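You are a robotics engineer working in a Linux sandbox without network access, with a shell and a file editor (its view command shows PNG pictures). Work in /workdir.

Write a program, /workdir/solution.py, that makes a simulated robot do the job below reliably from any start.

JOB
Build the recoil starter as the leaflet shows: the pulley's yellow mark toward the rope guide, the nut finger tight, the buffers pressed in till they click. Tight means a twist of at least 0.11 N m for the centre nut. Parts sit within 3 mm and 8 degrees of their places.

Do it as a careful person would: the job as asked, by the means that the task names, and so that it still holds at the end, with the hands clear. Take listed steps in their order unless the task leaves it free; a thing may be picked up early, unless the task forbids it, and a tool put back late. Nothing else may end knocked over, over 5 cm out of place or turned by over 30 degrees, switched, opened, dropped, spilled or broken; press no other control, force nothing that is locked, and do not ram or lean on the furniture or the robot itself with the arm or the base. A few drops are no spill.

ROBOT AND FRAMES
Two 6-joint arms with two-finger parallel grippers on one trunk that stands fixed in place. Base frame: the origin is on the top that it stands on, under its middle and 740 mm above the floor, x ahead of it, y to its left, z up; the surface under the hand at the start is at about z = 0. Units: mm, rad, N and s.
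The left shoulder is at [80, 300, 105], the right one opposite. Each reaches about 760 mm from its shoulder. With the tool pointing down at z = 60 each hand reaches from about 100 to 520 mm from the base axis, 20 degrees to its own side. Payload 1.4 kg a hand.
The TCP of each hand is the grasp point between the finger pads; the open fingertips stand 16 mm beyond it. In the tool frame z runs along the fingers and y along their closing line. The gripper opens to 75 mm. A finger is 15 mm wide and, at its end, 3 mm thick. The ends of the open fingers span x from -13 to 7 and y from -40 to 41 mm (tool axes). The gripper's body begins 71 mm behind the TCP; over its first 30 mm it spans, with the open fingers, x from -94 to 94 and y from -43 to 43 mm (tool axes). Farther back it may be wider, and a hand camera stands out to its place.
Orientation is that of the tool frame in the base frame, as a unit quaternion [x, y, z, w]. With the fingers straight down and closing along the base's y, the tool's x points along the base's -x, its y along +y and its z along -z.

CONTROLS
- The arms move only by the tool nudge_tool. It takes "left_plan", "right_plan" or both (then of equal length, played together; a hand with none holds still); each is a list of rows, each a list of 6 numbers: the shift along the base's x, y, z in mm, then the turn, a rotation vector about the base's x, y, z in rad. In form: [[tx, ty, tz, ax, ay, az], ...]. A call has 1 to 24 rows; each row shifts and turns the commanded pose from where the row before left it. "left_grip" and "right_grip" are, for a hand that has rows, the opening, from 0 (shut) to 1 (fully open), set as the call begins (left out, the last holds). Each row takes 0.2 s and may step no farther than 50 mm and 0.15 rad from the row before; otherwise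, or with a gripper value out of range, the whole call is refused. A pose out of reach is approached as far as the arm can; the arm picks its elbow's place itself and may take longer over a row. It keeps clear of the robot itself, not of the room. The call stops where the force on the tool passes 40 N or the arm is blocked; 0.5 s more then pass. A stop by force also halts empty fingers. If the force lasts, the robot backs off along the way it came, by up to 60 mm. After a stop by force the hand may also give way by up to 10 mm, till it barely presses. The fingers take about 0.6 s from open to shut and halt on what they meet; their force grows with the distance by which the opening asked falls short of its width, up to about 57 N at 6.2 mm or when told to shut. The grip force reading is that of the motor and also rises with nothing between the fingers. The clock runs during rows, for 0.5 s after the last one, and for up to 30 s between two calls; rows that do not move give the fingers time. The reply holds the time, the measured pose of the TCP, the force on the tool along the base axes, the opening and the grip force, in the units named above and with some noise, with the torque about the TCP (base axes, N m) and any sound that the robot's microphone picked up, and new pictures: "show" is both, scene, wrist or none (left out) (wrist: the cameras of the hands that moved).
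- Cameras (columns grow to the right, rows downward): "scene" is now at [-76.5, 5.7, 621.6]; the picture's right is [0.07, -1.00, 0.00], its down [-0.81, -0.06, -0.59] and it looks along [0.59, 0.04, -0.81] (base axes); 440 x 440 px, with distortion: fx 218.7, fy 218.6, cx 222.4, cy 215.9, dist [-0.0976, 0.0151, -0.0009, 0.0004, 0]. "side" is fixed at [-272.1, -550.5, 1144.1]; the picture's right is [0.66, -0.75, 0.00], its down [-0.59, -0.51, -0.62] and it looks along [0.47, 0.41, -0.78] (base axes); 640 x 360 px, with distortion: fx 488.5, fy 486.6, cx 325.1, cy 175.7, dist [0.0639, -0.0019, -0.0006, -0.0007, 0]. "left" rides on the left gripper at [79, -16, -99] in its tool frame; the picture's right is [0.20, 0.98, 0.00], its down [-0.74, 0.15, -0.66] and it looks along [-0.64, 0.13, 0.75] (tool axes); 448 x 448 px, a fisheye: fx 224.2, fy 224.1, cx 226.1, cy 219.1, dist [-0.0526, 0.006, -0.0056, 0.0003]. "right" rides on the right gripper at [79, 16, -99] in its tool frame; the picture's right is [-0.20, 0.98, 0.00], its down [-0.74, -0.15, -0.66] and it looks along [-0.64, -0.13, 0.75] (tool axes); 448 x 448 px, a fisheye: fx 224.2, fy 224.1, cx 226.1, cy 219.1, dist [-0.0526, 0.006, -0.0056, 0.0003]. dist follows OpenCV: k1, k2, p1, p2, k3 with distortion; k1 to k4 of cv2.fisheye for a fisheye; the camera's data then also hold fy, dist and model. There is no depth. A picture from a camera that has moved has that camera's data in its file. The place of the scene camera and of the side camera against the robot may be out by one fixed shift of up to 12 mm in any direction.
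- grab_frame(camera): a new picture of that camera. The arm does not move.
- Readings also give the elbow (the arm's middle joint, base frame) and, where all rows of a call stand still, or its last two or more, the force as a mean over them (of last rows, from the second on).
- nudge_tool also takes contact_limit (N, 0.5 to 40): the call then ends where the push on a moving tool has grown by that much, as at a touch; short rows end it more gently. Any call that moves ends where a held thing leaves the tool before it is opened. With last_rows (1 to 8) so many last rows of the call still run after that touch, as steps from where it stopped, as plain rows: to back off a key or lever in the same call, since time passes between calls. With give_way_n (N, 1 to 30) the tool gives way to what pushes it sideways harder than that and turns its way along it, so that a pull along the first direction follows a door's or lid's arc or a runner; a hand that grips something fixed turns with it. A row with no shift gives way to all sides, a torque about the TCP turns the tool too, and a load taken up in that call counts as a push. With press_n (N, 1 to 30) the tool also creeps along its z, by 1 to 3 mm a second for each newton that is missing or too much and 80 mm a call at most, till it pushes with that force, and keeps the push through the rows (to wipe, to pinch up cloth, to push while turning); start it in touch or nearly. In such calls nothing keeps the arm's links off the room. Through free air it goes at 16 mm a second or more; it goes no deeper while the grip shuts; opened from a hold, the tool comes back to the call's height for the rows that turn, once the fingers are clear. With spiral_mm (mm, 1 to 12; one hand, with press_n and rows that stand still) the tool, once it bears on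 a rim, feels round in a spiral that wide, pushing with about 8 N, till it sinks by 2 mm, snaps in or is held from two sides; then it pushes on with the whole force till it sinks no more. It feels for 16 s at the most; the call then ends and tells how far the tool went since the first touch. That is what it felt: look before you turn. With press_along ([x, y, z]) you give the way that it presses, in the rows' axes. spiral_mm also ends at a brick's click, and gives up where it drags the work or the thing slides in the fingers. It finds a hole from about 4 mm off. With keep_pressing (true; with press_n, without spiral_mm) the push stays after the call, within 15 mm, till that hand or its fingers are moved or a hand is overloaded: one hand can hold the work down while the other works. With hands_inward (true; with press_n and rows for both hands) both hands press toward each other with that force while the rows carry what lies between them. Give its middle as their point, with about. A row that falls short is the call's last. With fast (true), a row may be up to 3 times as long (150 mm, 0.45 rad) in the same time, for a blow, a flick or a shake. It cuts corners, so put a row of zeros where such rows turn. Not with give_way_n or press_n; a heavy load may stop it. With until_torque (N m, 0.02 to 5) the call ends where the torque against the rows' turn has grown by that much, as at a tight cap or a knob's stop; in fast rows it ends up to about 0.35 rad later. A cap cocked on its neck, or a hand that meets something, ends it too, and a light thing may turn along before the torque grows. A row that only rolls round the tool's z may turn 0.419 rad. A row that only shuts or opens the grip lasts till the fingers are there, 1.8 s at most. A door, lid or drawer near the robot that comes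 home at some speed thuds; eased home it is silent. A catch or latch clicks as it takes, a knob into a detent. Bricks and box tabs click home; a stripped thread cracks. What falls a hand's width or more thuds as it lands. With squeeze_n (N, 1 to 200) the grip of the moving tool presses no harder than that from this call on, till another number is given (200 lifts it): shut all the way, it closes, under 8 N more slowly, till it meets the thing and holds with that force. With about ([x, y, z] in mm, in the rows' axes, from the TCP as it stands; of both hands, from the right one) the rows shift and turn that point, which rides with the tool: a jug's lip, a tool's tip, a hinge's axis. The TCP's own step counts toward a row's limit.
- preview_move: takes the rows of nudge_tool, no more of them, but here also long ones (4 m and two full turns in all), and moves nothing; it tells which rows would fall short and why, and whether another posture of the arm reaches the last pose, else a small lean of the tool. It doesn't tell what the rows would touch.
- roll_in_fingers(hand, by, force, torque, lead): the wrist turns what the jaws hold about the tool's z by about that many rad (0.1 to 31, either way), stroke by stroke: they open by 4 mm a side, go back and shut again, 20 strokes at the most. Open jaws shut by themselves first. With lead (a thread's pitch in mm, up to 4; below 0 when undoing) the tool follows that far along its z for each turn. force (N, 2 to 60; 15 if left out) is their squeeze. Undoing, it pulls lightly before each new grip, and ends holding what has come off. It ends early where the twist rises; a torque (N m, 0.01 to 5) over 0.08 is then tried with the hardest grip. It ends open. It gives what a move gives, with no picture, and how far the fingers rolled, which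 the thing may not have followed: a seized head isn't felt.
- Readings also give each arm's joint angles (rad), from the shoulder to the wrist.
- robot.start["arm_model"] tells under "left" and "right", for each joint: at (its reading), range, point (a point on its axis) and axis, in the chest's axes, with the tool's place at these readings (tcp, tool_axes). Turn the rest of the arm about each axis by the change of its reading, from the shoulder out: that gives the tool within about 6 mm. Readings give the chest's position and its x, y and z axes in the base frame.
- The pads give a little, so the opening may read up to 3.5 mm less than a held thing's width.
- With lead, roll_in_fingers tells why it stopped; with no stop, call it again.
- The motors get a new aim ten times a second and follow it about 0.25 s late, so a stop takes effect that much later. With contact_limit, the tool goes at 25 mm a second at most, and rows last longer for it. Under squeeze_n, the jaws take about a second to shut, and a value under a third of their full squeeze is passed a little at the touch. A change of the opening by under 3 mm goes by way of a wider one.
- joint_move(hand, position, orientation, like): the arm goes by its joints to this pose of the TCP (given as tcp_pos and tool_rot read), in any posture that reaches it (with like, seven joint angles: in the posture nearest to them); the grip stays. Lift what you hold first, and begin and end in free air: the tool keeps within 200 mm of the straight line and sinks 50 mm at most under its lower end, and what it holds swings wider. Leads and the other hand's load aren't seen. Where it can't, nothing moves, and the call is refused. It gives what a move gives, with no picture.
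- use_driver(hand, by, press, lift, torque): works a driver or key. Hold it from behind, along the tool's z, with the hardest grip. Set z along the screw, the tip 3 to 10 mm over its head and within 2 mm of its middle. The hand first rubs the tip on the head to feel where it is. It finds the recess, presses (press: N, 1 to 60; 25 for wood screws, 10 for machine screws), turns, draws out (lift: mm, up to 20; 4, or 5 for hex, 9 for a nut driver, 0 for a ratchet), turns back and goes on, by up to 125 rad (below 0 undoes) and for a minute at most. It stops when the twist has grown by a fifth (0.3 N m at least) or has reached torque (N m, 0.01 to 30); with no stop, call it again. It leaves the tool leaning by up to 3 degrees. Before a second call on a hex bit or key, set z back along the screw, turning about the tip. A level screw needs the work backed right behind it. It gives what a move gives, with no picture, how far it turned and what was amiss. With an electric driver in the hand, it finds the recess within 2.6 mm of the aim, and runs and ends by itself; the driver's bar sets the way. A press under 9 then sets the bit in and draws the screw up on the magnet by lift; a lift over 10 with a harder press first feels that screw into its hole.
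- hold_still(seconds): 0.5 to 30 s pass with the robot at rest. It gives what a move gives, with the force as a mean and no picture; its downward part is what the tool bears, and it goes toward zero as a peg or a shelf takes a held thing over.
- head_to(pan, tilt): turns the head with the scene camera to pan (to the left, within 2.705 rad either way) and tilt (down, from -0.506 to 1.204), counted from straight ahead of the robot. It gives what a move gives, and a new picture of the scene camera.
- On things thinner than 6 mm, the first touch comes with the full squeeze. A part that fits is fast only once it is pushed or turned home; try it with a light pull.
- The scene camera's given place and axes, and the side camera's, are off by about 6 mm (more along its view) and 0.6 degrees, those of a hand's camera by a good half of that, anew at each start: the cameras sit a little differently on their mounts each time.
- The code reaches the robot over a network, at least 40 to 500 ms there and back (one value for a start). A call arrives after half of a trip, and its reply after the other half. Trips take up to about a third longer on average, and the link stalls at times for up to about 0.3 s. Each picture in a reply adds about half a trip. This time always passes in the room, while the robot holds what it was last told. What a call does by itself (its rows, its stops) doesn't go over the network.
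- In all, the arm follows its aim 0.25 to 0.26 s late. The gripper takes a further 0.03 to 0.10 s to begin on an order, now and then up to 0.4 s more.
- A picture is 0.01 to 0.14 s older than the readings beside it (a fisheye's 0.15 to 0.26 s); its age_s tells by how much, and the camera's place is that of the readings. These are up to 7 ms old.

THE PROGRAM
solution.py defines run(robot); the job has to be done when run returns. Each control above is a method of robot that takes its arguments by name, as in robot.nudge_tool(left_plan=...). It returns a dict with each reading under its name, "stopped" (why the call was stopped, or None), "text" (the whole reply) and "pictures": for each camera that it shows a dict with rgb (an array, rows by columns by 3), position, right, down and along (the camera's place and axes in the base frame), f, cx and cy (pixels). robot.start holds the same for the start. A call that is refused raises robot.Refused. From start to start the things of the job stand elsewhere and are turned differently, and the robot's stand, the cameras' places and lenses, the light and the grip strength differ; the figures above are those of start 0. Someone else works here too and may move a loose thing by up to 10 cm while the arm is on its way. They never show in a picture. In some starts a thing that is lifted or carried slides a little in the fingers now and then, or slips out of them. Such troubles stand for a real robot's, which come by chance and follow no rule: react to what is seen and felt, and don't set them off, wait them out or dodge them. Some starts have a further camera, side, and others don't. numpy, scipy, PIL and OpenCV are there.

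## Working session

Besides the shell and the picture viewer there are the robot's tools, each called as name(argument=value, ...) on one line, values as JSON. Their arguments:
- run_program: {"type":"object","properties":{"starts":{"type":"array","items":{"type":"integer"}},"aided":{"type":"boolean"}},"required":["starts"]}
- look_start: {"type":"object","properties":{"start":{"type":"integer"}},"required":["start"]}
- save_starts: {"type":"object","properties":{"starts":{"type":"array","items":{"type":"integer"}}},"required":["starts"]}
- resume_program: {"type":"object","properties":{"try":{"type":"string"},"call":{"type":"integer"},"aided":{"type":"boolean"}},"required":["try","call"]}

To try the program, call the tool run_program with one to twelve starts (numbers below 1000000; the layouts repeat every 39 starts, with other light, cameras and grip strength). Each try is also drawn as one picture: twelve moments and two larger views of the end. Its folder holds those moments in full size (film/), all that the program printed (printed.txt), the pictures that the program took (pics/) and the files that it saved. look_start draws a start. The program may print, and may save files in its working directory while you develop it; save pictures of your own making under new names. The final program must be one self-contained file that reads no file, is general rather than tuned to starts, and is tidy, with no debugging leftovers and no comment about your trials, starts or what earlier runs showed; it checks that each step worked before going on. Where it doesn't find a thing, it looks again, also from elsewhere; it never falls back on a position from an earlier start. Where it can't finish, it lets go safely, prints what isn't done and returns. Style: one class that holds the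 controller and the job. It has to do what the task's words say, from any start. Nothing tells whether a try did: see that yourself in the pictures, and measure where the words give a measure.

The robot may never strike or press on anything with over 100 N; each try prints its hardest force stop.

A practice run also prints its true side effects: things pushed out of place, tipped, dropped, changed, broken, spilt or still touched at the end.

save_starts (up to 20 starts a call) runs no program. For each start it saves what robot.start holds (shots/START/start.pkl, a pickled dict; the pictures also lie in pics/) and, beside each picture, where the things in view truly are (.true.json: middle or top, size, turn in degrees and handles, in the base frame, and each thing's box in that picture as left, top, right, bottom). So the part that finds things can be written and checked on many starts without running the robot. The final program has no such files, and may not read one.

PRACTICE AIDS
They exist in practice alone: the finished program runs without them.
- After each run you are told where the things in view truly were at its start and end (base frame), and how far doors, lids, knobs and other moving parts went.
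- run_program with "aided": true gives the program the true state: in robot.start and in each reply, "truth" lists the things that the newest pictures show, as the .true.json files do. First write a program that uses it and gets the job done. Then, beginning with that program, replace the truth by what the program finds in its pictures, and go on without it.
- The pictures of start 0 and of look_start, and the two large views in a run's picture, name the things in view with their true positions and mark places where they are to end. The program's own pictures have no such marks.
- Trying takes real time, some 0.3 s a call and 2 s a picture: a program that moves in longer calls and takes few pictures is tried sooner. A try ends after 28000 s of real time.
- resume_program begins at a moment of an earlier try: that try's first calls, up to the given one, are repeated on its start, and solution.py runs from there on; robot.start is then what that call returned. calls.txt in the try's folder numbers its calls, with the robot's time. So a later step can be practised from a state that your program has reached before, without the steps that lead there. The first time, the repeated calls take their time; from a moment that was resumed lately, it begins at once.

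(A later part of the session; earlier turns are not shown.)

```bash
cd /workdir; cat src/d_vision.py src/e_room.py src/f_finding.py
```

```text
# ---------------------------------------------------------------- seeing

WOOD = np.array([168.0, 136.0, 97.0])
CONTRAST = np.float32([[1 / 3, 1 / 3, 1 / 3], [0.9, -0.9, 0], [0.45, 0.45, -0.9]])


def ramp(value, low, high):
    return np.clip((value - low) / (high - low), 0, 1)


def likeness(rgb, kind):
    """How well colours fit a material, from 0 to 1."""
    r, g, b = np.moveaxis(np.log(rgb + 8), -1, 0)
    warm, yellow = r - g, g - b
    if kind == "red":
        return ramp(warm - np.maximum(0.6 * yellow, 0), 0.2, 0.42)
    if kind == "green":
        return ramp(-warm, 0.1, 0.35) * ramp(yellow, 0.15, 0.33)
    if kind == "blue":
        return ramp(-yellow, 0.15, 0.36) * ramp(-warm, 0.05, 0.2)
    if kind == "brass":
        return ramp(yellow, 0.56, 0.85) * ramp(warm, 0.0, 0.12) * ramp(yellow - warm, 0.1, 0.3)
    if kind == "yellow":
        return ramp(yellow - 1.5 * abs(warm), 0.2, 0.45) * ramp(g, 4.2, 4.6)
    if kind == "wood":
        return ramp(warm, 0.08, 0.16) * ramp(warm, 0.55, 0.4) * ramp(yellow, 0.17, 0.27) * ramp(yellow, 0.8, 0.6)
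    neutral = ramp(abs(r - b), 0.47, 0.27) * ramp(abs(warm), 0.35, 0.2)
    if kind == "pale":
        return ramp(g, 5.02, 5.15) * ramp(yellow, 0.1, 0.2)
    if kind == "grey":
        return np.maximum(neutral, ramp(np.maximum(r, b), 3.8, 3.4))
    if kind == "black":
        return np.maximum(neutral, ramp(np.maximum(r, b), 3.8, 3.4)) * ramp(g, 4.9, 4.55)
    if kind == "white":
        return neutral * ramp(g, 4.4, 4.85)
    return neutral * ramp(g, 3.9, 4.4)


def project(view, points):
    """Pixels of points given in the camera's frame."""
    x, y, z = np.moveaxis(points, -1, 0)
    k = view.dist
    if view.fisheye:
        r = np.hypot(x, y) + 1e-9
        angle = np.arctan2(r, z)
        a2 = np.minimum(angle ** 2, 2.0)
        scale = angle * (1 + a2 * (k[0] + a2 * (k[1] + a2 * (k[2] + a2 * k[3])))) / r
    else:
        z = np.maximum(z, 1e-3)
        r2 = np.minimum((x * x + y * y) / z ** 2, 3.0)
        scale = (1 + r2 * (k[0] + r2 * k[1])) / z
    return np.stack([x * scale, y * scale], -1) * view.focal + view.centre


def pixels(view, points):
    return project(view, carry(inverse(view.pose), points))


def sight(view, uv):
    """Directions in the world of pixels of a hand's camera."""
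    xy = (np.asarray(uv, float) - view.centre) / view.focal
    bent = angle = np.linalg.norm(xy, axis=-1, keepdims=True)
    for _ in range(8):
        angle = bent / np.polyval(np.r_[view.dist[::-1], 1], angle ** 2)
    return np.concatenate([unit(xy) * np.sin(angle), np.cos(angle)], -1) @ view.pose[:3, :3].T


def in_frame(view, uv, margin=5):
    size = np.array(view.rgb.shape[1::-1])
    ok = ((uv > margin) & (uv < size - 1 - margin)).all(-1)
    if view.fisheye:
        off = (uv - view.centre) / view.focal
        on_gripper = (off[..., 1] > 0.36) & (abs(off[..., 0]) < 0.75)
        ok &= (np.linalg.norm(off, axis=-1) < 1.045 - margin / view.focal[0]) & ~on_gripper
    return ok


def lookup(image, uv):
    uv = np.float32(uv)
    out = cv2.remap(image, uv if uv.ndim == 3 else uv[None], None, cv2.INTER_LINEAR, borderMode=cv2.BORDER_REPLICATE)
    return out if uv.ndim == 3 else out[0]


def make_view(picture):
    pose = shift(*picture["position"])
    pose[:3, :3] = Rotation.from_matrix(np.array([picture[k] for k in ("right", "down", "along")]).T).as_matrix()
    return SimpleNamespace(rgb=np.ascontiguousarray(picture["rgb"], np.uint8), pose=pose, blockers=[], balance=np.ones(3, np.float32),
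                           focal=np.array([picture["f"], picture.get("fy", picture["f"])]),
                           centre=np.array([picture["cx"], picture["cy"]]),
                           dist=np.array(picture.get("dist", np.zeros(5)), float),
                           fisheye=picture.get("model") == "fisheye")


def visible(view, points, others=()):
    """Which points the view shows, past the fingers and the other (body, pose) pairs."""
    seen = in_frame(view, pixels(view, points))
    for body, pose in itertools.chain(view.blockers, others):
        back = inverse(pose)
        seen[seen] = ~hidden(body, carry(back, points[seen]), carry(back, view.pose[:3, 3]))
    return seen


def outline(view, body, pose, others=()):
    """Indices of the body's edge points that the view should show."""
    own_eye = carry(inverse(pose), view.pose[:3, 3])
    point, _, first, second = np.moveaxis(body.edges, 1, 0)
    ray = unit(own_eye - point)
    a, b = (ray * first).sum(1), (ray * second).sum(1)
    index = np.flatnonzero(np.where(body.painted, a > 0.3, a * b < 0))
    index = index[visible(view, carry(pose, point[index]), others)]
    lifted = point[index] + unit(first + second)[index] * 1.8 * body.cell
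    return index[~hidden(body, lifted, own_eye, body.cell)]


def drawn(view, edges, pose):
    """For edge points: pixel, outward normal in the picture, and pixels along it per mm in the world."""
    world = carry(pose, edges[:, 0])
    uv = pixels(view, world + np.vstack([np.zeros(3), 0.1 * np.eye(3)])[:, None])
    slope = (uv[1:] - uv[0]) * 10
    tangent = np.einsum("knj,nk->nj", slope, edges[:, 1] @ pose[:3, :3].T)
    normal = unit(tangent[:, ::-1] * [1, -1])
    gain = np.einsum("knj,nj->nk", slope, normal)
    sign = np.where((gain * ((edges[:, 2] + edges[:, 3]) @ pose[:3, :3].T)).sum(1) < 0, -1, 1)[:, None]
    return uv[0], normal * sign, gain * sign


def edge_offsets(view, uv, normal, reach, kind):
    """How far along each normal the picture's likeliest edge lies, and how clear it is (0 to 1)."""
    at = np.arange(-np.ceil(2 * reach) - 4, np.ceil(2 * reach) + 4.1) / 2
    line = uv[:, None] + normal[:, None] * at[:, None]
    rgb = sum(lookup(view.rgb, line + normal[:, None, ::-1] * [side, -side]) / np.float32(3) for side in (-0.8, 0, 0.8))
    colour, like = rgb @ CONTRAST.T, likeness(rgb * view.balance, kind)
    change = np.linalg.norm(colour[:, 4:-1] - colour[:, 1:-4], axis=2)
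    before, here, after = change[:, :-2], change[:, 1:-1], change[:, 2:]
    at = at[3:-4] + 0.25
    strength = here / (colour[:, 3:-4, 0] + 30)
    inner, outer = like[:, :-7], like[:, 7:]
    clear = strength ** 2 / (strength ** 2 + 0.07 ** 2) * (0.3 + 0.7 * inner) * (1 - 0.55 * outer)
    merit = ((here >= before) & (here > after)) * clear * strength ** 0.4 * np.exp(-1.2 * (at / reach) ** 2)
    best = np.arange(len(uv)), merit.argmax(1)
    bend = np.minimum(before[best] - 2 * here[best] + after[best], -1e-6)
    offset = at[best[1]] + 0.5 * np.clip((before[best] - after[best]) / (2 * bend), -0.5, 0.5)
    return offset, clear[best] * (merit[best] > 0)


def spread(*sigma):
    """An information matrix from six standard deviations (three in mm, three in degrees)."""
    return np.diag(1 / (np.array(sigma, float) * [1, 1, 1, DEG, DEG, DEG]) ** 2)


def fit(body, pose, views, prior, reach=(6, 4, 3, 2, 1.5), others=(), anchor=None):
    """Moves the body till its edges lie on those of the pictures.

    Gives its pose, the information on it, and the share of its visible edge that was found.
    """
    anchor = pose if anchor is None else anchor
    looseness = spread(0.4, 0.4, 0.4, 0.15, 0.15, 0.15)
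    for limit in reach:
        information, pull, found, count = np.zeros((6, 6)), np.zeros(6), 0.0, 0
        for view in views:
            edges = body.edges[outline(view, body, pose, others)]
            if len(edges) < 4:
                continue
            uv, normal, gain = drawn(view, edges, pose)
            offset, clear = edge_offsets(view, uv, normal, limit, body.colour)
            rows = np.c_[gain, np.cross(edges[:, 0] @ pose[:3, :3].T, gain)]
            left = offset
            for _ in range(3):
                weight = clear / (1 + (left / (0.35 * limit)) ** 2) ** 2 / (0.5 + 0.1 * limit) ** 2
                h, g = rows.T @ (rows * weight[:, None]), rows.T @ (offset * weight)
                left = offset - rows @ np.linalg.solve(h + prior, g + prior @ step_between(pose, anchor))
            share = looseness @ np.linalg.inv(h + looseness) if len(views) > 1 else np.eye(6)
            information, pull = information + share @ h, pull + share @ g
            found, count = found + (clear * np.exp(-(left / 0.9) ** 2)).sum(), count + len(edges)
        pose = stepped(pose, np.linalg.solve(information + prior, pull + prior @ step_between(pose, anchor)))
    return SimpleNamespace(pose=pose, information=information, score=found / (count + 4), count=count)


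def grid(low, high, cell, z=0.0):
    """Points of a level plane, as rows of y and columns of x."""
    x, y = np.meshgrid(np.arange(low[0], high[0], cell), np.arange(low[1], high[1], cell))
    return np.stack([x, y, np.full_like(x, z)], -1)


def colours_at(view, points):
    uv = pixels(view, points)
    return lookup(view.rgb, uv) * view.balance, in_frame(view, uv)


def balanced(view):
    """Scales the view's colours so that the bench's wood looks the same in all pictures."""
    rgb, seen = colours_at(view, grid(view.pose[:2, 3] - 260, view.pose[:2, 3] + 260, 8.0))
    rgb = rgb[seen]
    for _ in range(2):
        wood = rgb[likeness(rgb * view.balance, "wood") > 0.05]
        if len(wood) > 60:
            view.balance = np.float32(WOOD / np.median(wood, axis=0))
    return view


def patches(mask):
    """The connected parts of a mask, each as a pair of index arrays, largest first."""
    labels, _ = ndimage.label(mask)
    found = [tuple(index + side.start for index, side in zip(np.nonzero(labels[window] == k + 1), window))
             for k, window in enumerate(ndimage.find_objects(labels))]
    return sorted(found, key=lambda patch: -len(patch[0]))


def red_patches(view):
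    """Middles of the red patches on the bench that are about as large as the housing."""
    points = grid((60, -600), (680, 600), 4.0, FLOOR)
    rgb, seen = colours_at(view, points)
    mask = ndimage.binary_closing((likeness(rgb, "red") > 0.5) & seen, iterations=2)
    return [points[patch].mean(0) for patch in patches(mask) if 400 < len(patch[0]) < 2500]


def housing_in(view, point):
    """Fits the housing to the red patch near the point; the yellow mark on its floor tells how it is turned."""
    points = grid(point - 170, point + 170, 2.0, 38)
    rgb, seen = colours_at(view, points)
    red = patches(ndimage.binary_closing((likeness(rgb, "red") > 0.5) & seen, iterations=3))
    if not red:
        return None
    middle, _, angle = cv2.minAreaRect(np.float32(points[red[0]][:, :2]))
    loose = spread(20, 20, 20, 4, 4, 15)
    found = max((fit(HOUSING, shift(*middle, z) @ turn((angle + more) * DEG * Z), [view], loose,
                     (18, 14, 11, 9, 7, 5, 4, 3, 2)) for more in (-10, 0, 10) for z in (-10, 10)), key=lambda f: f.score)
    mark = np.linspace([0, -58, FLOOR], [0, -45, FLOOR], 8)
    turned = [fit(HOUSING, found.pose @ turn(k * np.pi / 2 * Z), [view], loose, (3, 2, 1.5)) for k in range(4)]
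    return max(turned, key=lambda f: f.score + likeness(colours_at(view, carry(f.pose, mark))[0], "yellow").mean())


# ---------------------------------------------------------------- keeping clear

def box(half_x, half_y, bottom, top, x=0.0, y=0.0, corner=0.0, wall=1e4):
    return x, y, (bottom + top) / 2, half_x, half_y, (top - bottom) / 2, corner, wall


def drum(radius, bottom, top, x=0.0, y=0.0, wall=1e4):
    return box(radius, radius, bottom, top, x, y, radius, wall)


BULK = {
    "housing": [box(88, 72, 0, PLATE_TOP), box(88, 14, 0, 29), box(66, 66, 0, RIM, corner=14, wall=4),
                drum(7, 0, SHAFT_TOP), drum(3, 0, STUD_TOP)]
    + [drum(10.4, 0, RIM + 1, x, y) for x, y in SOCKET * np.array(CORNERS)],
    "surroundings": [box(1500, 50, 0, 900, y=450), box(200, 260, 0, 230, 850, 130), box(200, 260, 0, 230, -850, 130)],
    "leaflet": [box(213, 157, -20, 1, y=155)],
    "bench": [box(2000, 2000, -200, 0)],
    "pole": [drum(58, 0, 40), drum(38, 0, 700)],
    "arm base": [box(45, 105, 0, 25), drum(62, 0, 160)],
    "cassette": [drum(26, 0, 11), box(5, 4, 0, 6.5, x=28)],
    "disc": [drum(26, 0, 1.5)],
    "pulley": [drum(42, 0, 11.3), drum(27, 0, HUB_TOP)],
    "pawl": [drum(5, 0, 8), drum(4.5, 0, 8, -1.5, 7), drum(3, 0, 8, -4, 14.5), drum(2.6, -9, 0)],
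    "bush": [drum(10, 0, 9)],
    "retainer": [drum(24, 0, 2), drum(10.5, 0, 11)],
    "nut": [drum(7.5, 0, 12)],
    "guide": [box(10, 7.5, 0, 18)],
    "baffle": [box(66, 66, 0, 2.7, corner=14, wall=21), drum(62, 0, 2.7, wall=17), drum(48.9, 0, 15, wall=4.1)],
    "buffer": [drum(4.6, 0, 10), drum(9.5, 10, 21)],
    "shim board": [box(36, 36, 0, 11), box(4, 28, 0, 18, x=15), box(4, 28, 0, 18, x=-15)],
    "parts board": [box(90, 56, 0, 18), box(75, 36, 0, 24)],
}
BULK["housing"][1:2] = [box(11, 14, 0, 29, x=x) for x in (-77, 77)] + [box(62, 62, 0, FLOOR, corner=10)]
LEAFLET = shift(0, 195, 4) @ turn(59 * DEG * X)
WORK_AREA = np.array([[-520, -400], [520, 280]])


def room_of(things):
    """The blocks of all things, each given as (blocks, pose), ready for distances()."""
    return SimpleNamespace(blocks=np.vstack([blocks for blocks, _ in things]),
                           frames=np.array([inverse(pose) for blocks, pose in things for _ in blocks]))


def distances(room, points):
    """Signed distance from each block (rows) to each point (columns)."""
    b = room.blocks[:, None]
    local = points @ room.frames[:, :3, :3].transpose(0, 2, 1) + room.frames[:, None, :3, 3]
    x, y, z = np.moveaxis(abs(local - b[..., :3]) - b[..., 3:6], -1, 0)

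    def joined(u, v):
        return np.hypot(np.maximum(u, 0), np.maximum(v, 0)) + np.minimum(np.maximum(u, v), 0)

    across = joined(x + b[..., 6], y + b[..., 6]) - b[..., 6]
    return joined(np.maximum(across, -across - b[..., 7]), z)


def clearances(room, balls, pose):
    return (distances(room, carry(pose, balls[:, :3])) - balls[:, 3]).min(1)


@functools.lru_cache(maxsize=None)
def hand_balls(gap):
    """Balls (x, y, z, radius) that stand for a hand with this opening, in the tool's frame."""
    balls = [(x, y, -82, 19) for x in (-79, -44, -8) for y in (-32, 0, 32)]
    balls += [(-44, 0, -118, 38), (-44, 0, -166, 46), (79, 14, -103, 24), (79, -14, -103, 24),
              (50, 0, -128, 24), (14, 0, -138, 24)]
    for side in (-1, 1):
        rings = finger(side, gap).rings
        for z in (16, 14.3, 10, 5, -1, -8, -16, -25, -34, -44, -54):
            a, b, c, d = (np.array([np.interp(z, rings[:, 0, 2], rings[:, j, k]) for k in range(3)]) for j in range(4))
            for start, end in ((a, b), (d, c)):
                balls += [(*p, 0.045 * (TIP - z)) for p in np.linspace(start, end, 3 + int((TIP - z) / 16))]
    return np.array(balls, float)


def extent(a, b, lever=120.0):
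    step = step_between(a, b)
    return np.linalg.norm(step[:3]) + lever * np.linalg.norm(step[3:])


def within_reach(hand, aim, margin, error):
    """The tool's pose in that posture, drawn in or tipped forward as far as the joints' limits ask."""
    aim = np.array(aim, float)
    for _ in range(300):
        pose = posture(hand, *aim)
        q = true_joints(hand, pose, error)
        over = q - np.clip(q, JOINT_RANGE[:, 0] + margin, JOINT_RANGE[:, 1] - margin)
        if over[2]:
            aim[1] += 2 * np.sign(over[2])
        elif over.any():
            aim[3:] += 0.008 * np.sign(over[3:]) * [1, -SIDE[hand], -SIDE[hand]]
        else:
            break
    return pose


def route(hand, start, goal, height, reach, error):
    """Poses from start to goal: up to that height, in to that reach, across, out and down."""
    legs = []
    for pose in (start, goal):
        low = posture_of(hand, pose)
        high = np.r_[low[:2], max(low[2], height), low[3:]]
        legs.append([low, high, np.r_[high[0], min(high[1], reach), high[2:]]])
    knots, path = legs[0] + legs[1][::-1], [start]
    for a, b in zip(knots, knots[1:]):
        count = int(np.ceil(np.linalg.norm((b - a) * [b[1] + 60, 1, 1.3, 260, 260, 220]) / 30))
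        path += [within_reach(hand, aim, 0.04, error) for aim in np.linspace(a, b, count + 1)[1:]]
    return path[:max(1, len(path) - 1)] + [goal]


# ---------------------------------------------------------------- finding things on the bench

CELL = 2.0
GOOD_FIT = 0.3


def middle_of(kind, pose):
    return carry(pose, BODY[kind].middle)


def resting(kind, rest, yaw, spot):
    """The pose of a thing that lies in that way and heading, with its middle over the spot."""
    pose = turn(yaw * Z) @ rest
    pose[:3, 3] = spot - np.r_[middle_of(kind, pose)[:2], carry(pose, BODY[kind].corners)[:, 2].min()]
    return pose


def headings(kind, rest, step):
    """Headings, about a step apart, in which a thing that lies in that way looks different."""
    period = 2 * np.pi / (KIND[kind].order if abs(rest[2, 2]) > 0.9 else 1 + KIND[kind].reversible)
    return np.linspace(0, period, int(np.ceil(period / step - 0.01)), endpoint=False)


def ground(points, things):
    """The height of the bench, or of the flat things on it, under each point."""
    flat_points = points.reshape(-1, 3)
    heights = np.zeros(len(flat_points))
    for blocks, pose in things:
        near = np.flatnonzero(np.linalg.norm(flat_points[:, :2] - pose[:2, 3], axis=1) < 120)
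        for block in blocks:
            top = carry(pose, (block[2] + block[5] - 0.1) * Z)
            level = top[2] - (flat_points[near, :2] - top[:2]) @ pose[:2, 2] / pose[2, 2]
            on = distances(room_of([([block], pose)]), np.c_[flat_points[near, :2], level])[0] < 0
            heights[near[on]] = np.maximum(heights[near[on]], level[on] + 0.1)
    return heights.reshape(points.shape[:-1])


def mosaic(views, points, others):
    """The colours of a grid of points, each from the views that show it best."""
    coarse = points[::3, ::3]
    total, weights = np.zeros(points.shape, np.float32), np.full(points.shape[:2], 1e-20, np.float32)
    for view in views:
        ray = view.pose[:3, 3] - coarse
        weight = 250 * ray[..., 2] ** 2 / np.linalg.norm(ray, axis=-1) ** 3
        near = weight > 0.13
        near[near] = visible(view, coarse[near], others)
        weight = ndimage.binary_erosion(near, border_value=1) * weight ** 7
        weight = np.kron(weight, np.ones((3, 3)))[:points.shape[0], :points.shape[1]]
        for window in ndimage.find_objects(np.uint8(weight > 0)):
            total[window] += colours_at(view, points[window])[0] * weight[window][..., None]
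            weights[window] += weight[window]
    return np.where(weights[..., None] > 1e-12, total / weights[..., None], WOOD).astype(np.float32)


@functools.lru_cache(maxsize=None)
def stencil(kind, yaw):
    """A filter that answers to the thing's footprint and against the band round it."""
    body = BODY[kind]
    band = 3 if body.radius < 20 else 5
    half = CELL * (int(body.radius / CELL) + band + 2)
    points = carry(turn(-yaw * Z), grid((-half, -half), (half + 1, half + 1), CELL)) + body.middle * [1, 1, 0]
    inner = np.any([inside(body, points + z * Z) for z in (0.7, 5)], axis=0)
    if body.radius < 20:
        inner = ndimage.binary_fill_holes(inner)
    outer = ndimage.binary_dilation(inner, iterations=band + 2) & ~ndimage.binary_dilation(inner, iterations=2)
    return np.float32(inner / inner.sum() - outer / outer.sum())


def likely_places(kind, rgb, free, count):
    """Cells of a mosaic, each with a heading, where the colours suggest the thing."""
    colour = BODY[kind].colour
    like = likeness(rgb, "grey" if colour == "black" or kind == "disc" else colour)
    yaws = headings(kind, np.eye(4), 15 * DEG) if kind in FLAT_THINGS else [0.0]
    answers = np.array([cv2.filter2D(like, -1, stencil(kind, yaw)) for yaw in yaws])
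    best = answers.max(0) * free
    peaks = np.argwhere((best == ndimage.maximum_filter(best, int(0.4 * BODY[kind].radius) + 2)) & (best > 0.12))
    peaks = sorted(map(tuple, peaks), key=lambda cell: -best[cell])[:count]
    return [(cell, yaws[answers[(..., *cell)].argmax()]) for cell in peaks]


def best_views(views, kind, point, others, count=3):
    """The nearest views that show the surroundings of the point from above."""
    radius = 0.5 * BODY[kind].radius
    around = point + radius * np.array([X, -X, Y, -Y, 0.3 * Z])
    ranked = []
    for view in views:
        ray = view.pose[:3, 3] - point
        distance = np.linalg.norm(ray)
        if distance < 330 + 4 * radius + 0.4 * ray[2] and ray[2] > 0.42 * distance:
            share = visible(view, around, others).mean()
            if share > 0.7:
                ranked.append((distance ** 1.5 / np.sqrt(ray[2]) / share, view))
    return [view for _, view in sorted(ranked, key=lambda pair: pair[0])[:count]]


def match(kind, spot, yaw, views, others):
    """The pose, among all the ways in which the thing can lie at the spot, that fits the views best."""
    body = BODY[kind]
    level, loose = spread(8, 8, 1.2, 1, 1, 20), spread(3, 3, 3, 9, 9, 9)
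    scale = views[0].focal[0] / np.linalg.norm(views[0].pose[:3, 3] - spot)
    reach = np.array([3, 2.2, 1.6, 1.2]) * max(1.2, scale * (1.2 + body.radius / 30))
    starts = [resting(kind, rest, angle, spot) for rest in KIND[kind].rests
              for angle in ([yaw] if kind in FLAT_THINGS else headings(kind, rest, KIND[kind].step))]
    rough = sorted((fit(body, pose, views[:2], level, reach, others) for pose in starts), key=lambda f: -f.score)
    best = max((fit(body, f.pose, views, level, (3, 2, 2, 1.5), others) for f in rough[:4]), key=lambda f: f.score)
    if len(views) > 1:
        tilted = max((fit(body, f.pose, views, loose, (4, 3, 3, 2, 2, 1.5, 1.5), others) for f in rough[:3]),
                     key=lambda f: f.score)
        if tilted.score > 1.12 * best.score:
            return tilted
    return best


def overlap(a, b):
    """Whether two finds are the same thing on the bench."""
    small, large = sorted(BODY[find.kind].radius for find in (a, b))
    apart = np.linalg.norm((middle_of(a.kind, a.pose) - middle_of(b.kind, b.pose))[:2])
    if a.kind in FLAT_THINGS or b.kind in FLAT_THINGS:
        return a.kind in FLAT_THINGS and b.kind in FLAT_THINGS and apart < 0.8 * large
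    return apart < 0.75 * large
```

```bash
cd /workdir; cat src/m_control.py; cat mains/survey.py tools/debug_head.py build tools/ed.py
```

```text
# ---------------------------------------------------------------- the robot and the job

TRAVEL_HEIGHT = 135.0


class Trouble(Exception):
    """A step has not worked."""


class NoWay(Trouble):
    """A move cannot be made; nothing has moved."""


class StarterBuilder:
    def __init__(self, robot):
        self.robot, self.reply = robot, robot.start
        self.error = {hand: np.zeros(len(ERROR_SIZE)) for hand in HANDS}
        self.sightings = {hand: [] for hand in HANDS}
        self.bias = {hand: np.zeros(3) for hand in HANDS}
        self.mount = dict(MOUNT)
        self.command = {hand: self.reading(hand) for hand in HANDS}
        self.housing = self.held = self.working = None
        self.leaflet = [shift(x) @ LEAFLET for x in (-70, -35, 0, 35, 70)]
        self.things = [SimpleNamespace(kind=kind, pose=None, score=0.0, fitted=False)
                       for kind in KIND for _ in range(KIND[kind].count)]

    # ------------------------------------------------------------ moving

    def reading(self, hand):
        pose = shift(*(self.reply[hand + "_tcp_pos"] - self.bias[hand]))
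        pose[:3, :3] = Rotation.from_quat(self.reply[hand + "_tool_rot"]).as_matrix()
        return pose

    def tool(self, hand):
        return self.to_world(hand, self.reading(hand))

    def to_world(self, hand, pose):
        return true_tool(hand, backward(hand, pose), self.error[hand])

    def joints(self, hand, pose):
        return true_joints(hand, pose, self.error[hand])

    def to_read(self, hand, pose):
        q = self.joints(hand, pose)
        if leeway(q) < 0:
            raise NoWay("a pose is out of reach")
        return forward(hand, q)

    def gap(self, hand):
        return self.reply[hand + "_finger_gap"]

    def send(self, hand, path, gap=None, stride=40.0, rest=1, **options):
        """Commands the poses (as the motors read them) one after the other. Gives why it stopped, if it did."""
        rows = []
        for pose in path:
            step = step_between(self.command[hand], pose)
            count = int(max(np.linalg.norm(step[:3]) / stride, np.linalg.norm(step[3:]) / 0.145)) + 1
            rows += [(step / count).tolist()] * count
            self.command[hand] = pose
        rows += [[0.0] * 6] * rest
        if gap is not None:
            options[hand + "_grip"] = float(np.clip(gap / FULL_GAP, 0, 1))
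        for first in range(0, len(rows), 24):
            self.reply = self.robot.nudge_tool(**{hand + "_plan": rows[first:first + 24]}, **options)
            if self.reply["stopped"]:
                self.command[hand] = self.reading(hand)
                return self.reply["stopped"]
        return None

    def move(self, hand, pose, **options):
        return self.send(hand, [self.to_read(hand, pose)], **options)

    def settle(self, hand, pose, tolerance=0.6, tries=8):
        """Brings the tool to the pose, in free air, whatever it trails its command by."""
        for _ in range(tries):
            self.command[hand] = self.reading(hand)
            off = step_between(self.tool(hand), pose)
            if np.linalg.norm(off * [1, 1, 0.6, 30, 30, 30]) < tolerance:
                return
            self.move(hand, pose, stride=12)
        self.command[hand] = self.reading(hand)
        if np.linalg.norm(step_between(self.tool(hand), pose)[:3]) > 3:
            raise Trouble("the hand does not get to its place")

    def set_gap(self, hand, gap, **options):
        self.send(hand, [], gap, rest=3, **options)

    def room(self, hand, without=()):
        """What the hand has to keep clear of."""
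        things = [(BULK["bench"], np.eye(4)), (BULK["pole"], np.eye(4))]
        things += [(BULK["arm base"], shift(*arm_base(h)[:2])) for h in HANDS]
        things.append(([box(110, 70, -280, TIP)], self.tool(OTHER[hand])))
        if self.housing is not None:
            things.append((BULK["housing"] + BULK["surroundings"], self.housing))
            things += [(BULK["leaflet"], self.housing @ pose) for pose in self.leaflet]
        return room_of(things + [(BULK[t.kind], t.pose) for t in self.things if t.pose is not None
                                 and not any(t is other for other in without)])

    def travel(self, hand, goal, gap=None):
        """Takes the hand up, over everything on the bench and down to the goal."""
        if self.working == OTHER[hand]:
            self.park(self.working)
        self.working = hand
        room, balls = self.room(hand), hand_balls(round(max(self.gap(hand), gap or 0)))
        if self.held:
            room = self.room(hand, [self.held.part])
            load = carry(self.held.pose, BODY[self.held.part.kind].corners[::3])
            balls = np.vstack([balls, np.c_[load, np.zeros(len(load))]])
        routes = []
        for height, reach in [(-50, 600), (75, 600)] + list(itertools.product((TRAVEL_HEIGHT, 175), (600, 340, 240, 110))):
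            path = route(hand, self.tool(hand), goal, height, reach, self.error[hand])
            clear = np.array([clearances(room, balls, pose) for pose in path])
            gone = np.r_[0, np.cumsum([extent(a, b, 0) for a, b in zip(path, path[1:])])][:, None]
            wanted = np.minimum(np.minimum(clear[0] + 0.3 * gone, clear[-1] + 0.3 * (gone[-1] - gone)) - 2, 16)
            routes.append(((clear - wanted).min(), clear[1:].min(), path))
            if routes[-1][0] >= 0:
                break
        spare, least, path = max(routes, key=lambda r: r[0])
        if spare < 0 and least < 2:
            raise NoWay("there is no clear way")
        stopped = self.send(hand, [self.to_read(hand, pose) for pose in path[1:]], gap)
        if stopped:
            raise Trouble("stopped on the way: " + stopped)

    def try_travel(self, hand, goal):
        try:
            self.travel(hand, goal, FULL_GAP)
        except NoWay:
            return False
        return True

    def park(self, hand, bearing=1.0):
        self.working = None
        self.travel(hand, within_reach(hand, [bearing * SIDE[hand], 130, 160, 0.3, 0, 0], 0.08, self.error[hand]))
        self.working = None

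    def viewpoint(self, hand, point, distance, pitch=0.0, lean=0.0, roll=0.0):
        """A pose within reach, as near as may be to one that has the point that far ahead of the fingers."""
        bearing = heading(point - arm_base(hand))
        for _ in range(4):
            axes = posture(hand, bearing, 0, 0, pitch, lean, roll)[:3, :3]
            wrist = point - axes @ (WRIST_TO_TCP + distance * Z) - arm_base(hand)
            bearing = heading(wrist)
        aim = [bearing, np.hypot(*wrist[:2]), point[2] - distance * axes[2, 2], pitch, lean, roll]
        return within_reach(hand, aim, 0.08, self.error[hand])

    # ------------------------------------------------------------ looking and calibrating

    def camera(self, hand, q, error=None):
        return true_tool(hand, q, self.error[hand] if error is None else error) @ self.mount[hand]

    def place_view(self, view):
        """Gives the view its place in the world, and what the hand itself hides in it."""
        view.pose = self.camera(view.hand, view.q)
        view.tool = view.pose @ inverse(self.mount[view.hand])
        view.blockers = [(FINGER[side], view.tool @ shift(y=side * view.gap / 2)) for side in (-1, 1)]
        return view

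    def snapshot(self, hand):
        view = make_view(self.robot.grab_frame(camera=hand)["pictures"][hand])
        read = view.pose @ inverse(MOUNT[hand])
        self.bias[hand] += 0.3 * np.clip(self.reading(hand)[:3, 3] - read[:3, 3], -1, 1)
        view.hand, view.q, view.gap = hand, backward(hand, read), self.gap(hand)
        return balanced(self.place_view(view))

    def look(self, hand):
        """A new picture from the hand's camera. Where it shows the housing, it corrects the arm's model too."""
        view = self.snapshot(hand)
        others = [(BODY[t.kind], t.pose) for t in self.things if t.fitted and BODY[t.kind].radius > 20]
        if self.held:
            others.append((BODY[self.held.part.kind], view.tool @ self.held.pose))
        if np.linalg.norm(view.pose[:3, 3] - self.housing[:3, 3]) < 520:
            prior = spread(2, 2, 2, 0.6, 0.6, 0.6)
            self.note_housing(view, fit(HOUSING, self.housing, [view], prior, (6, 4, 3, 2, 1.5), others))
        return view

    def note_housing(self, view, found):
        DEBUG('  housing', view.hand, *([found.score, found.count, step_between(self.housing, found.pose) / UNITS] if found else []))
        if found and found.score > 0.27 and found.count > 80:
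            doubt = np.linalg.inv(found.information + spread(50, 50, 50, 20, 20, 20))
            self.sightings[view.hand].append((view.q, inverse(view.pose) @ found.pose, doubt))
            self.adjust_arm(view.hand)
            self.place_view(view)

    def adjust_arm(self, hand, free_housing=False):
        """Fits the arm's errors to its sightings of the housing, those near its present posture above all."""
        sightings = self.sightings[hand]
        del sightings[14:-12]
        scatter = np.linalg.inv(spread(0.6, 0.6, 0.6, 0.14, 0.14, 0.14))
        weights = [np.linalg.cholesky(np.linalg.inv(4 * doubt + scatter * (1 if k < len(sightings) - 1 else 0.03))).T
                   for k, (_, _, doubt) in enumerate(sightings)]
        size = np.r_[ERROR_SIZE, [200, 200, 1] * free_housing]

        def housing_at(x):
            return stepped(self.housing, np.r_[x[-3:-1], 0, 0, 0, x[-1]]) if free_housing else self.housing

        def misfit(scaled):
            x = scaled * size
            return np.concatenate([scaled] + [w @ step_between(self.camera(hand, q, x) @ seen, housing_at(x))
                                              for w, (q, seen, _) in zip(weights, sightings)])

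        first = np.r_[self.error[hand], [0, 0, 0] * free_housing] / size
        x = least_squares(misfit, first, loss="soft_l1", f_scale=2.5, max_nfev=12, ftol=1e-3).x * size
        self.error[hand], self.housing = x[:len(ERROR_SIZE)], housing_at(x)

    def find_mount(self, hand, views):
        """Finds how the camera sits on the hand, from where its pictures show the open fingers."""
        view = SimpleNamespace(**vars(views[0]))
        view.rgb = np.uint8(np.percentile([v.rgb for v in views], 85, axis=0))
        view.pose, view.blockers = MOUNT[hand], []
        found = max((fit(OPEN_JAWS, shift(*depth * MOUNT[hand][:3, 2]), [view], spread(5, 5, 5, 0.1, 0.1, 0.1),
                         (20, 14, 10, 6, 4, 3, 2, 1.5)) for depth in (-12, -6, 0, 6, 12)), key=lambda f: f.score)
        DEBUG('mount', hand, found.score, step_between(np.eye(4), found.pose) / UNITS)
        self.mount[hand] = inverse(found.pose) @ MOUNT[hand]

    def find_housing(self):
        """Finds the housing with the head's camera, then with the nearer hand's."""
        picture = self.robot.start["pictures"]["scene"]
        for pan in (0.0, 0.7, -0.7, None):
            for point in red_patches(make_view(picture)):
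                hand = "left" if point[1] > 0 else "right"
                self.travel(hand, self.viewpoint(hand, point, 150, 0.3))
                view = self.snapshot(hand)
                found = housing_in(view, point)
                if found and found.score > 0.27:
                    self.housing = shift(*found.pose[:2, 3]) @ turn(heading(found.pose[:, 0]) * Z)
                    self.note_housing(view, found)
                    return hand
            if pan is not None:
                picture = self.robot.head_to(pan=pan, tilt=0.95)["pictures"]["scene"]
        raise Trouble("the housing is nowhere to be seen")

    def calibrate(self, hand, free_housing):
        """Finds an arm's errors from pictures of the housing, taken with the wrist at many angles."""
        views, middle = [], carry(self.housing, FLOOR * Z)
        for distance, *angles in ((150, 15, 0, 0), (135, 15, 0, 80), (125, 10, 0, -90), (125, 35, 0, 0),
                                  (125, 12, 22, -20), (125, 12, -22, 20), (105, 0, 0, 100), (105, 0, 0, 0)):
            if self.try_travel(hand, self.viewpoint(hand, middle, distance, *np.array(angles) * DEG)):
                views.append(self.snapshot(hand))
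                self.note_housing(views[-1], housing_in(views[-1], middle))
        if len(self.sightings[hand]) < 4:
            raise Trouble("the housing cannot be made out")
        self.find_mount(hand, views)
        self.adjust_arm(hand, free_housing)
        return [self.place_view(view) for view in views]

    def survey(self, hand, earlier, count, height):
        """Pictures of the arm's side of the bench, from where they add most to the earlier ones."""
        points = carry(self.housing, grid(*WORK_AREA * 0.88, 22.0, 5.0).reshape(-1, 3))
        near, far = (np.linalg.norm((points - arm_base(h))[:, :2], axis=1) for h in (hand, OTHER[hand]))
        points = points[(90 < near) & (near < np.minimum(far + 40, 680))]

        def sharpness(view):
            ray = view.pose[:3, 3] - points
            scale = view.focal[0] * np.sqrt(ray[:, 2] / np.linalg.norm(ray, axis=1) ** 3)
            return 0.85 * ramp(scale, 0.3, 0.8) * visible(view, points, [(HOUSING, self.housing)])

        options, chosen, views = [], [], []
        for bearing, reach, roll in itertools.product(np.arange(-1.5, 1.6, 0.25), (130, 220, 310, 400), (-1.9, 0, 1.9)):
            pose = within_reach(hand, [bearing, reach, height, 0.15, 0, roll], 0.08, self.error[hand])
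            if clearances(self.room(hand), hand_balls(FULL_GAP), pose).min() > 30:
                view = SimpleNamespace(**{**vars(earlier[0]), "hand": hand, "q": self.joints(hand, pose)})
                options.append(((roll, bearing * roll), pose, sharpness(self.place_view(view))))
        need = np.prod([1 - sharpness(view) for view in earlier], axis=0)
        for _ in range(min(count, len(options))):
            chosen.append(options.pop(np.argmax([need @ option[2] for option in options])))
            need = need * (1 - chosen[-1][2])
        for _, pose, _ in sorted(chosen, key=lambda option: option[0]):
            if self.try_travel(hand, pose):
                views.append(self.look(hand))
        return views

    def find_leaflet(self, views):
        """Narrows down where the leaflet may stand."""
        foot = carry(self.housing @ LEAFLET, np.c_[np.linspace(-270, 270, 9), np.full(9, 30), np.zeros(9)])
        views = sorted(views, key=lambda view: -visible(view, foot).sum())[:6]
        found = max((fit(SHEET, self.housing @ pose, views, spread(30, 30, 2, 1, 1, 4), (20, 15, 10, 7, 5, 3, 2))
                     for pose in self.leaflet), key=lambda f: f.score)
        DEBUG('leaflet', found.score, step_between(LEAFLET, inverse(self.housing) @ found.pose) / UNITS)
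        if found.score > GOOD_FIT:
            self.leaflet = [inverse(self.housing) @ found.pose]

    def floors(self, without=None):
        """The flat things on which a part may lie."""
        return [(BULK["housing"][:1] + BULK["housing"][3:4], self.housing)] + [
            (BULK[t.kind][:1 + (t.kind == "baffle")], t.pose)
            for t in self.things if t.kind in FLAT_THINGS and t.kind != without and t.pose is not None]

    def screens(self):
        """The large things that can hide a part, as (body, pose)."""
        columns = [(COLUMN, shift(*foot[:2])) for foot in (np.zeros(3), *map(arm_base, HANDS))]
        return columns + [(HOUSING, self.housing), (SHEET, self.housing @ self.leaflet[len(self.leaflet) // 2])]

    def take_stock(self, views, wanted=None):
        """Checks the loose things against new pictures, and seeks in them the wanted kind and what is missing."""
        points = carry(self.housing, grid(*WORK_AREA, CELL))
        behind = carry(inverse(self.screens()[-1][1]), points)
        free = (abs(behind[..., 0]) > 225) | (behind[..., 2] > 4)
        for kinds in (FLAT_THINGS, [kind for kind in KIND if kind not in FLAT_THINGS]):
            loose = [t for t in self.things if t.kind in kinds and not t.fitted]
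            screens, finds = self.screens(), []
            if kinds is not FLAT_THINGS:
                points[..., 2] = ground(points, self.floors())
            for thing in (t for t in loose if t.pose is not None):
                chosen = best_views(views, thing.kind, middle_of(thing.kind, thing.pose), screens)
                again = fit(BODY[thing.kind], thing.pose, chosen, spread(3, 3, 1, 1, 1, 5), others=screens)
                again = again if chosen else thing
                if again.score > 0.7 * GOOD_FIT:
                    finds.append(SimpleNamespace(kind=thing.kind, pose=again.pose, score=again.score))
            sought = [kind for kind in kinds if kind == wanted
                      or sum(f.kind == kind and f.score > GOOD_FIT for f in finds) < sum(t.kind == kind for t in loose)]
            rgb = mosaic(views, points + 7 * Z, screens) if sought else None
            for kind in sought:
                for cell, yaw in likely_places(kind, rgb, free, KIND[kind].count + 4):
                    spot = points[cell] + 7 * Z * (kind == "disc" and points[cell][2] > 8)
                    chosen = best_views(views, kind, spot + 6 * Z, screens)
                    found = match(kind, spot, yaw, chosen, screens) if chosen else None
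                    DEBUG('   cand', kind, spot, found and found.score)
                    if found and found.score > GOOD_FIT:
                        finds.append(SimpleNamespace(kind=kind, pose=found.pose, score=found.score))
            taken = []
            for find in sorted(finds, key=lambda f: -f.score):
                thing = next((t for t in loose if t.kind == find.kind and not any(t is u for u in taken)), None)
                if thing and not any(overlap(find, other) for other in taken):
                    thing.pose, thing.score = find.pose, find.score
                    taken.append(thing)
            for thing in loose:
                if not any(thing is other for other in taken):
                    thing.pose = None

def run(robot):
    R = Spy(robot); b = StarterBuilder(R); V = []
    snap = b.snapshot
    def snapshot(h):
        v = snap(h); v.truth = R.last_truth; return v
    b.snapshot = snapshot
    try:
        for h in HANDS: b.park(h, 0); b.park(h)
        first = b.find_housing()
        for h in (first, OTHER[first]):
            for tag, f in (('cal', lambda: b.calibrate(h, h == first)), ('s1', lambda: b.survey(h, V, 7, 170))):
                for v in f(): v.tag = tag; V.append(v)
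            DEBUG(h, b.error[h] / ERROR_SIZE)
    except Exception: print(traceback.format_exc()[-600:])
    pickle.dump(dict(views=[pack(b.place_view(v)) for v in V], state={k: x for k, x in vars(b).items() if k not in ('robot', 'reply')}), open('survey.pkl', 'wb'))
import pickle, time, traceback
np.set_printoptions(precision=2, suppress=True, linewidth=200)
UNITS = np.array([1, 1, 1, DEG, DEG, DEG])
CALLS = [0, 0, 0.0]
_LOG = [None]
def DEBUG(*a):
    if _LOG[0] is None:
        print(*a)
    else:
        print('[c%d p%d t%.0f]' % tuple(CALLS), *[('%.2f' % x if isinstance(x, float) else x) for x in a], file=_LOG[0], flush=True)
class Spy:
    def __init__(s, robot):
        s.r = robot; s.start = robot.start; s.Refused = robot.Refused; s.truth = {}; _LOG[0] = open('log.txt', 'w'); s.raw = open('raw.txt', 'w')
    def __getattr__(s, name):
        def f(**k):
            o = getattr(s.r, name)(**k); CALLS[0] += 1; CALLS[1] += len(o.get('pictures') or {}); CALLS[2] = o.get('time_s', CALLS[2])
            s.last_truth = o.get('truth')
            print('#', CALLS[0], name, {a: (np.round(np.sum(b, 0), 2).tolist(), len(b)) if 'plan' in a else b for a, b in k.items()}, file=s.raw); print(o.get('text'), file=s.raw, flush=True)
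            return o
        return f
def pack(v):
    d = {k: x for k, x in vars(v).items() if k not in ('blockers', 'rgb')}; d['png'] = cv2.imencode('.png', v.rgb)[1]; return d
def unpack(d):
    v = SimpleNamespace(**d); v.rgb = cv2.imdecode(v.png, 1); del v.png
    v.blockers = [(FINGER[side], v.tool @ shift(y=side * v.gap / 2)) for side in (-1, 1)]; return v
#!/bin/bash
# ./build main.py : dev build with the given main;  ./build : final build
cd /workdir
if [ -n "$1" ]; then cat src/[a-y]_*.py tools/debug_head.py "$@" > solution.py
else cat src/[a-z]_*.py | grep -v '^ *DEBUG(' > solution.py; fi
./py -c "compile(open('solution.py').read(),'s','exec')" && wc -l solution.py
import re,glob
def rep(old,new,count=1):
    hits=[f for f in sorted(glob.glob('/workdir/src/*.py')) if old in open(f).read()]
    assert len(hits)==1,(hits,old[:80])
    s=open(hits[0]).read(); assert count==0 or s.count(old)==count,(s.count(old),old[:80]); open(hits[0],'w').write(s.replace(old,new))
def span(name):
    for f in sorted(glob.glob('/workdir/src/*.py')):
        s=open(f).read(); m=re.search(r'^( *)def '+name+r'\(',s,re.M)
        if m:
            e=re.compile(r'^ {0,%d}[^ \n]'%len(m.group(1)),re.M).search(s,m.end())
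            return f,s,m.start(),e.start() if e else len(s),len(m.group(1))
    raise KeyError(name)
def setdef(name,text):
    f,s,a,b,ind=span(name); text=text.strip('\n')
    open(f,'w').write(s[:a]+(text+('\n\n' if ind else '\n\n\n') if text else '')+s[b:])
def after(name,text):
    f,s,a,b,ind=span(name); open(f,'w').write(s[:b]+text.strip('\n')+('\n\n' if ind else '\n\n\n')+s[b:])
if __name__=='__main__':
    import sys
    for n in sys.argv[1:]:
        f,s,a,b,_=span(n); print(s[a:b].rstrip()+'\n')
```

```bash
cd /workdir; ls runs data v | head -100; ls runs/* | head -40; cat tools/sv.py tools/dev.py tools/fake.py tools/tr.py; du -sh runs data shots
```

```text
data:
ba0.pkl
cal0.pkl
h0.pkl
h117.pkl
h39.pkl
h78.pkl
m0.pkl
s0a.pkl
s0b.pkl
s0log.pkl
sv0.pkl
sv1.pkl
sv12.pkl
sv16.pkl
sv2.pkl
sv21.pkl
sv26.pkl
sv27.pkl
sv3.pkl
sv31.pkl
sv33.pkl
sv6.pkl
x0.pkl

runs:
004_start0
005_start0
006_start0
007_start0
007_start117
007_start39
007_start78
008_start0
008_start1
008_start16
008_start3
009_start0
009_start1
009_start12
009_start16
009_start2
009_start21
009_start26
009_start27
009_start3
009_start31
009_start33
009_start6

v:
a.png
b.png
log.txt
rep.txt
runs/004_start0:
calls.txt
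film
film.png
log.pkl
pics
printed.txt
solution.py

runs/005_start0:
calls.txt
film
film.png
log.pkl
pics
printed.txt
solution.py

runs/006_start0:
calls.txt
film
film.png
pics
printed.txt
solution.py

runs/007_start0:
calls.txt
film
film.png
pics
printed.txt
solution.py

runs/007_start117:
calls.txt
film
film.png
pics
printed.txt
from dev import *
from tr import things
SV=[0,1,2,3,12,16,21,26,27,31,33]
NAME={'spring cassette':'cassette','spring cover disc':'disc','rope pulley':'pulley','pawl':'pawl','friction bush':'bush','pawl retainer':'retainer','centre nut':'nut','rope guide':'guide','air baffle':'baffle','corner buffer':'buffer','shim board':'shim board','starter parts board':'parts board'}
def loadsv(i,f=None):
    S=pickle.load(open(f or f'data/sv{i}.pkl','rb'))
    class R: start=pickle.load(open(f'shots/{i%39}/start.pkl','rb'))
    b=StarterBuilder(R); vars(b).update({k:v for k,v in S['state'].items() if k in('error','sightings','mount','housing','bias')}); return b,[unpack(d) for d in S['views']]
def compare(b,T,show=True):
    T=[t for t in T if t['name'] in NAME]; A=[];B=[]
    def near(t,f=lambda p:p):
        c=[(np.linalg.norm(f(middle_of(x.kind,x.pose))[:2]-t['centre'][:2]),k) for k,x in enumerate(b.things) if x.kind==NAME[t['name']] and x.pose is not None]
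        return b.things[min(c)[1]] if c and min(c)[0]<35 else None
    for t in T:
        x=near(t)
        if x: A.append(middle_of(x.kind,x.pose)[:2]); B.append(t['centre'][:2])
    M=cv2.estimateAffinePartial2D(np.float32(A),np.float32(B),ransacReprojThreshold=3)[0]; f=lambda p:np.r_[M@np.r_[p[:2],1],p[2]]; out=[]
    for t in T:
        x=near(t,f); k=NAME[t['name']]
        if not x: out.append('MISS-%s%s'%(k,[round(y.score,2) for y in b.things if y.kind==k and y.pose is not None])); continue
        d=f(middle_of(k,x.pose))-t['centre']; ti=tilt_of(x.pose)/DEG; tt=t['tilt']
        if KIND[k].reversible: ti,tt=min(ti,180-ti),min(tt,180-tt)
        dy=wrapped(heading(x.pose[:,0])+heading(M[:,0])-t['yaw']*DEG,2*np.pi/KIND[k].order)/DEG if tt<10 and KIND[k].order<24 else 0
        bad=np.linalg.norm(d)>3 or abs(ti-tt)>4 or abs(dy)>4
        out.append('%s%02d'%(k[:3],x.score*100)+('<%s t%.0f/%d y%.0f>'%(d.round().astype(int),ti,tt,dy) if bad else ''))
    return ' '.join(out)
if __name__=='__main__':
    import dev; dev._LOG[0]=open('v/log.txt','w')
    for i in map(int,sys.argv[1:]) if sys.argv[1:] else SV:
        b,V=loadsv(i); t=time.time(); DEBUG('START',i); b.find_leaflet(V); b.take_stock(V); print(i,'%.0fs'%(time.time()-t),compare(b,things(i%39)),flush=True)
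import sys,glob,pickle,os
sys.path.insert(0,'/workdir/tools')
for f in sorted(glob.glob('/workdir/src/[a-y]_*.py')): exec(compile(open(f).read(),f,'exec'))
exec(open('/workdir/tools/debug_head.py').read())
import cam
from cam import save,lab
def overlay(view,body,pose,half=None,n=300,others=(),extra=()):
    c=pixels(view,carry(pose,body.middle))
    if half is None: half=max(12,1.15*np.abs(pixels(view,carry(pose,body.corners))-c).max())
    s=n/(2*half); M=np.array([[s,0,n/2-s*c[0]],[0,s,n/2-s*c[1]]])
    im=cv2.warpAffine(view.rgb,M,(n,n),flags=cv2.INTER_CUBIC)
    im=np.ascontiguousarray((255*(im/255.)**0.75).astype(np.uint8))
    for b,p in [(body,pose)]+list(extra):
        e=b.edges[outline(view,b,p,others)]
        for u in pixels(view,carry(p,e[:,0])): cv2.circle(im,tuple(np.int32((u*s+M[:,2])*16)),10,(0,255,255),-1,cv2.LINE_AA,4)
    return im
def ringfit(body,poses,views,key=None,reach=2):
    G={}
    for v,pose in zip(views,poses):
        i=outline(v,body,pose); e=body.edges[i]
        if len(e)<4: continue
        uv,nm,g=drawn(v,e,pose); off,cl=edge_offsets(v,uv,nm,reach,body.colour); g=g@pose[:3,:3]
        for ee,gg,o,c,pt in zip(e,g,off,cl,body.painted[i]):
            out=unit((ee[2]+ee[3])*[1,1,0]) if not pt else ee[3]
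            k=(key(ee[0]) if key else round(float(np.hypot(*ee[0,:2])),0),'side' if abs(ee[1,2])>0.3 else str(round(ee[0,2],1)),'paint' if pt else '')
            G.setdefault(k,[]).append((gg@out,gg[2],o,c))
    for k in sorted(G):
        a=np.array(G[k]); w=a[:,3].copy()
        if len(a)<8: continue
        for it in range(8):
            H=a[:,:2].T@(a[:,:2]*w[:,None])+np.eye(2)*0.5; x=np.linalg.solve(H,a[:,:2].T@(a[:,2]*w)); r=a[:,2]-a[:,:2]@x; w=a[:,3]/(1+(r/0.6)**2)
        print('  ',k,len(a),'out,z',x,'clear %.2f med %.2f'%(a[:,3].mean(),np.median(abs(r))))
from dev import *
class Fake:
    class Refused(Exception): pass
    def __init__(s,i): s.start=pickle.load(open(f'/workdir/shots/{i}/start.pkl','rb')); s.r=dict(s.start); s.n=0
    def nudge_tool(s,**k):
        for h in HANDS:
            T=shift(*s.r[h+'_tcp_pos']); T[:3,:3]=Rotation.from_quat(s.r[h+'_tool_rot']).as_matrix()
            for r in k.get(h+'_plan',[]): T=stepped(T,np.array(r)); s.n+=1; assert leeway(backward(h,T))>0
            s.r[h+'_tcp_pos']=T[:3,3].tolist(); s.r[h+'_tool_rot']=Rotation.from_matrix(T[:3,:3]).as_quat().tolist()
        s.r['stopped']=None; return s.r
import json, pickle, numpy as np
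def things(i):
    T={}
    for c in ['scene','left','right','side']:
        try:
            for t in json.load(open(f'/workdir/shots/{i}/pics/000_{c}.true.json'))['things']:
                T[(t['name'],tuple(t.get('centre',())))]=t
        except FileNotFoundError: pass
    return [T[k] for k in sorted(T)]
377M	runs
192M	data
141M	shots
```

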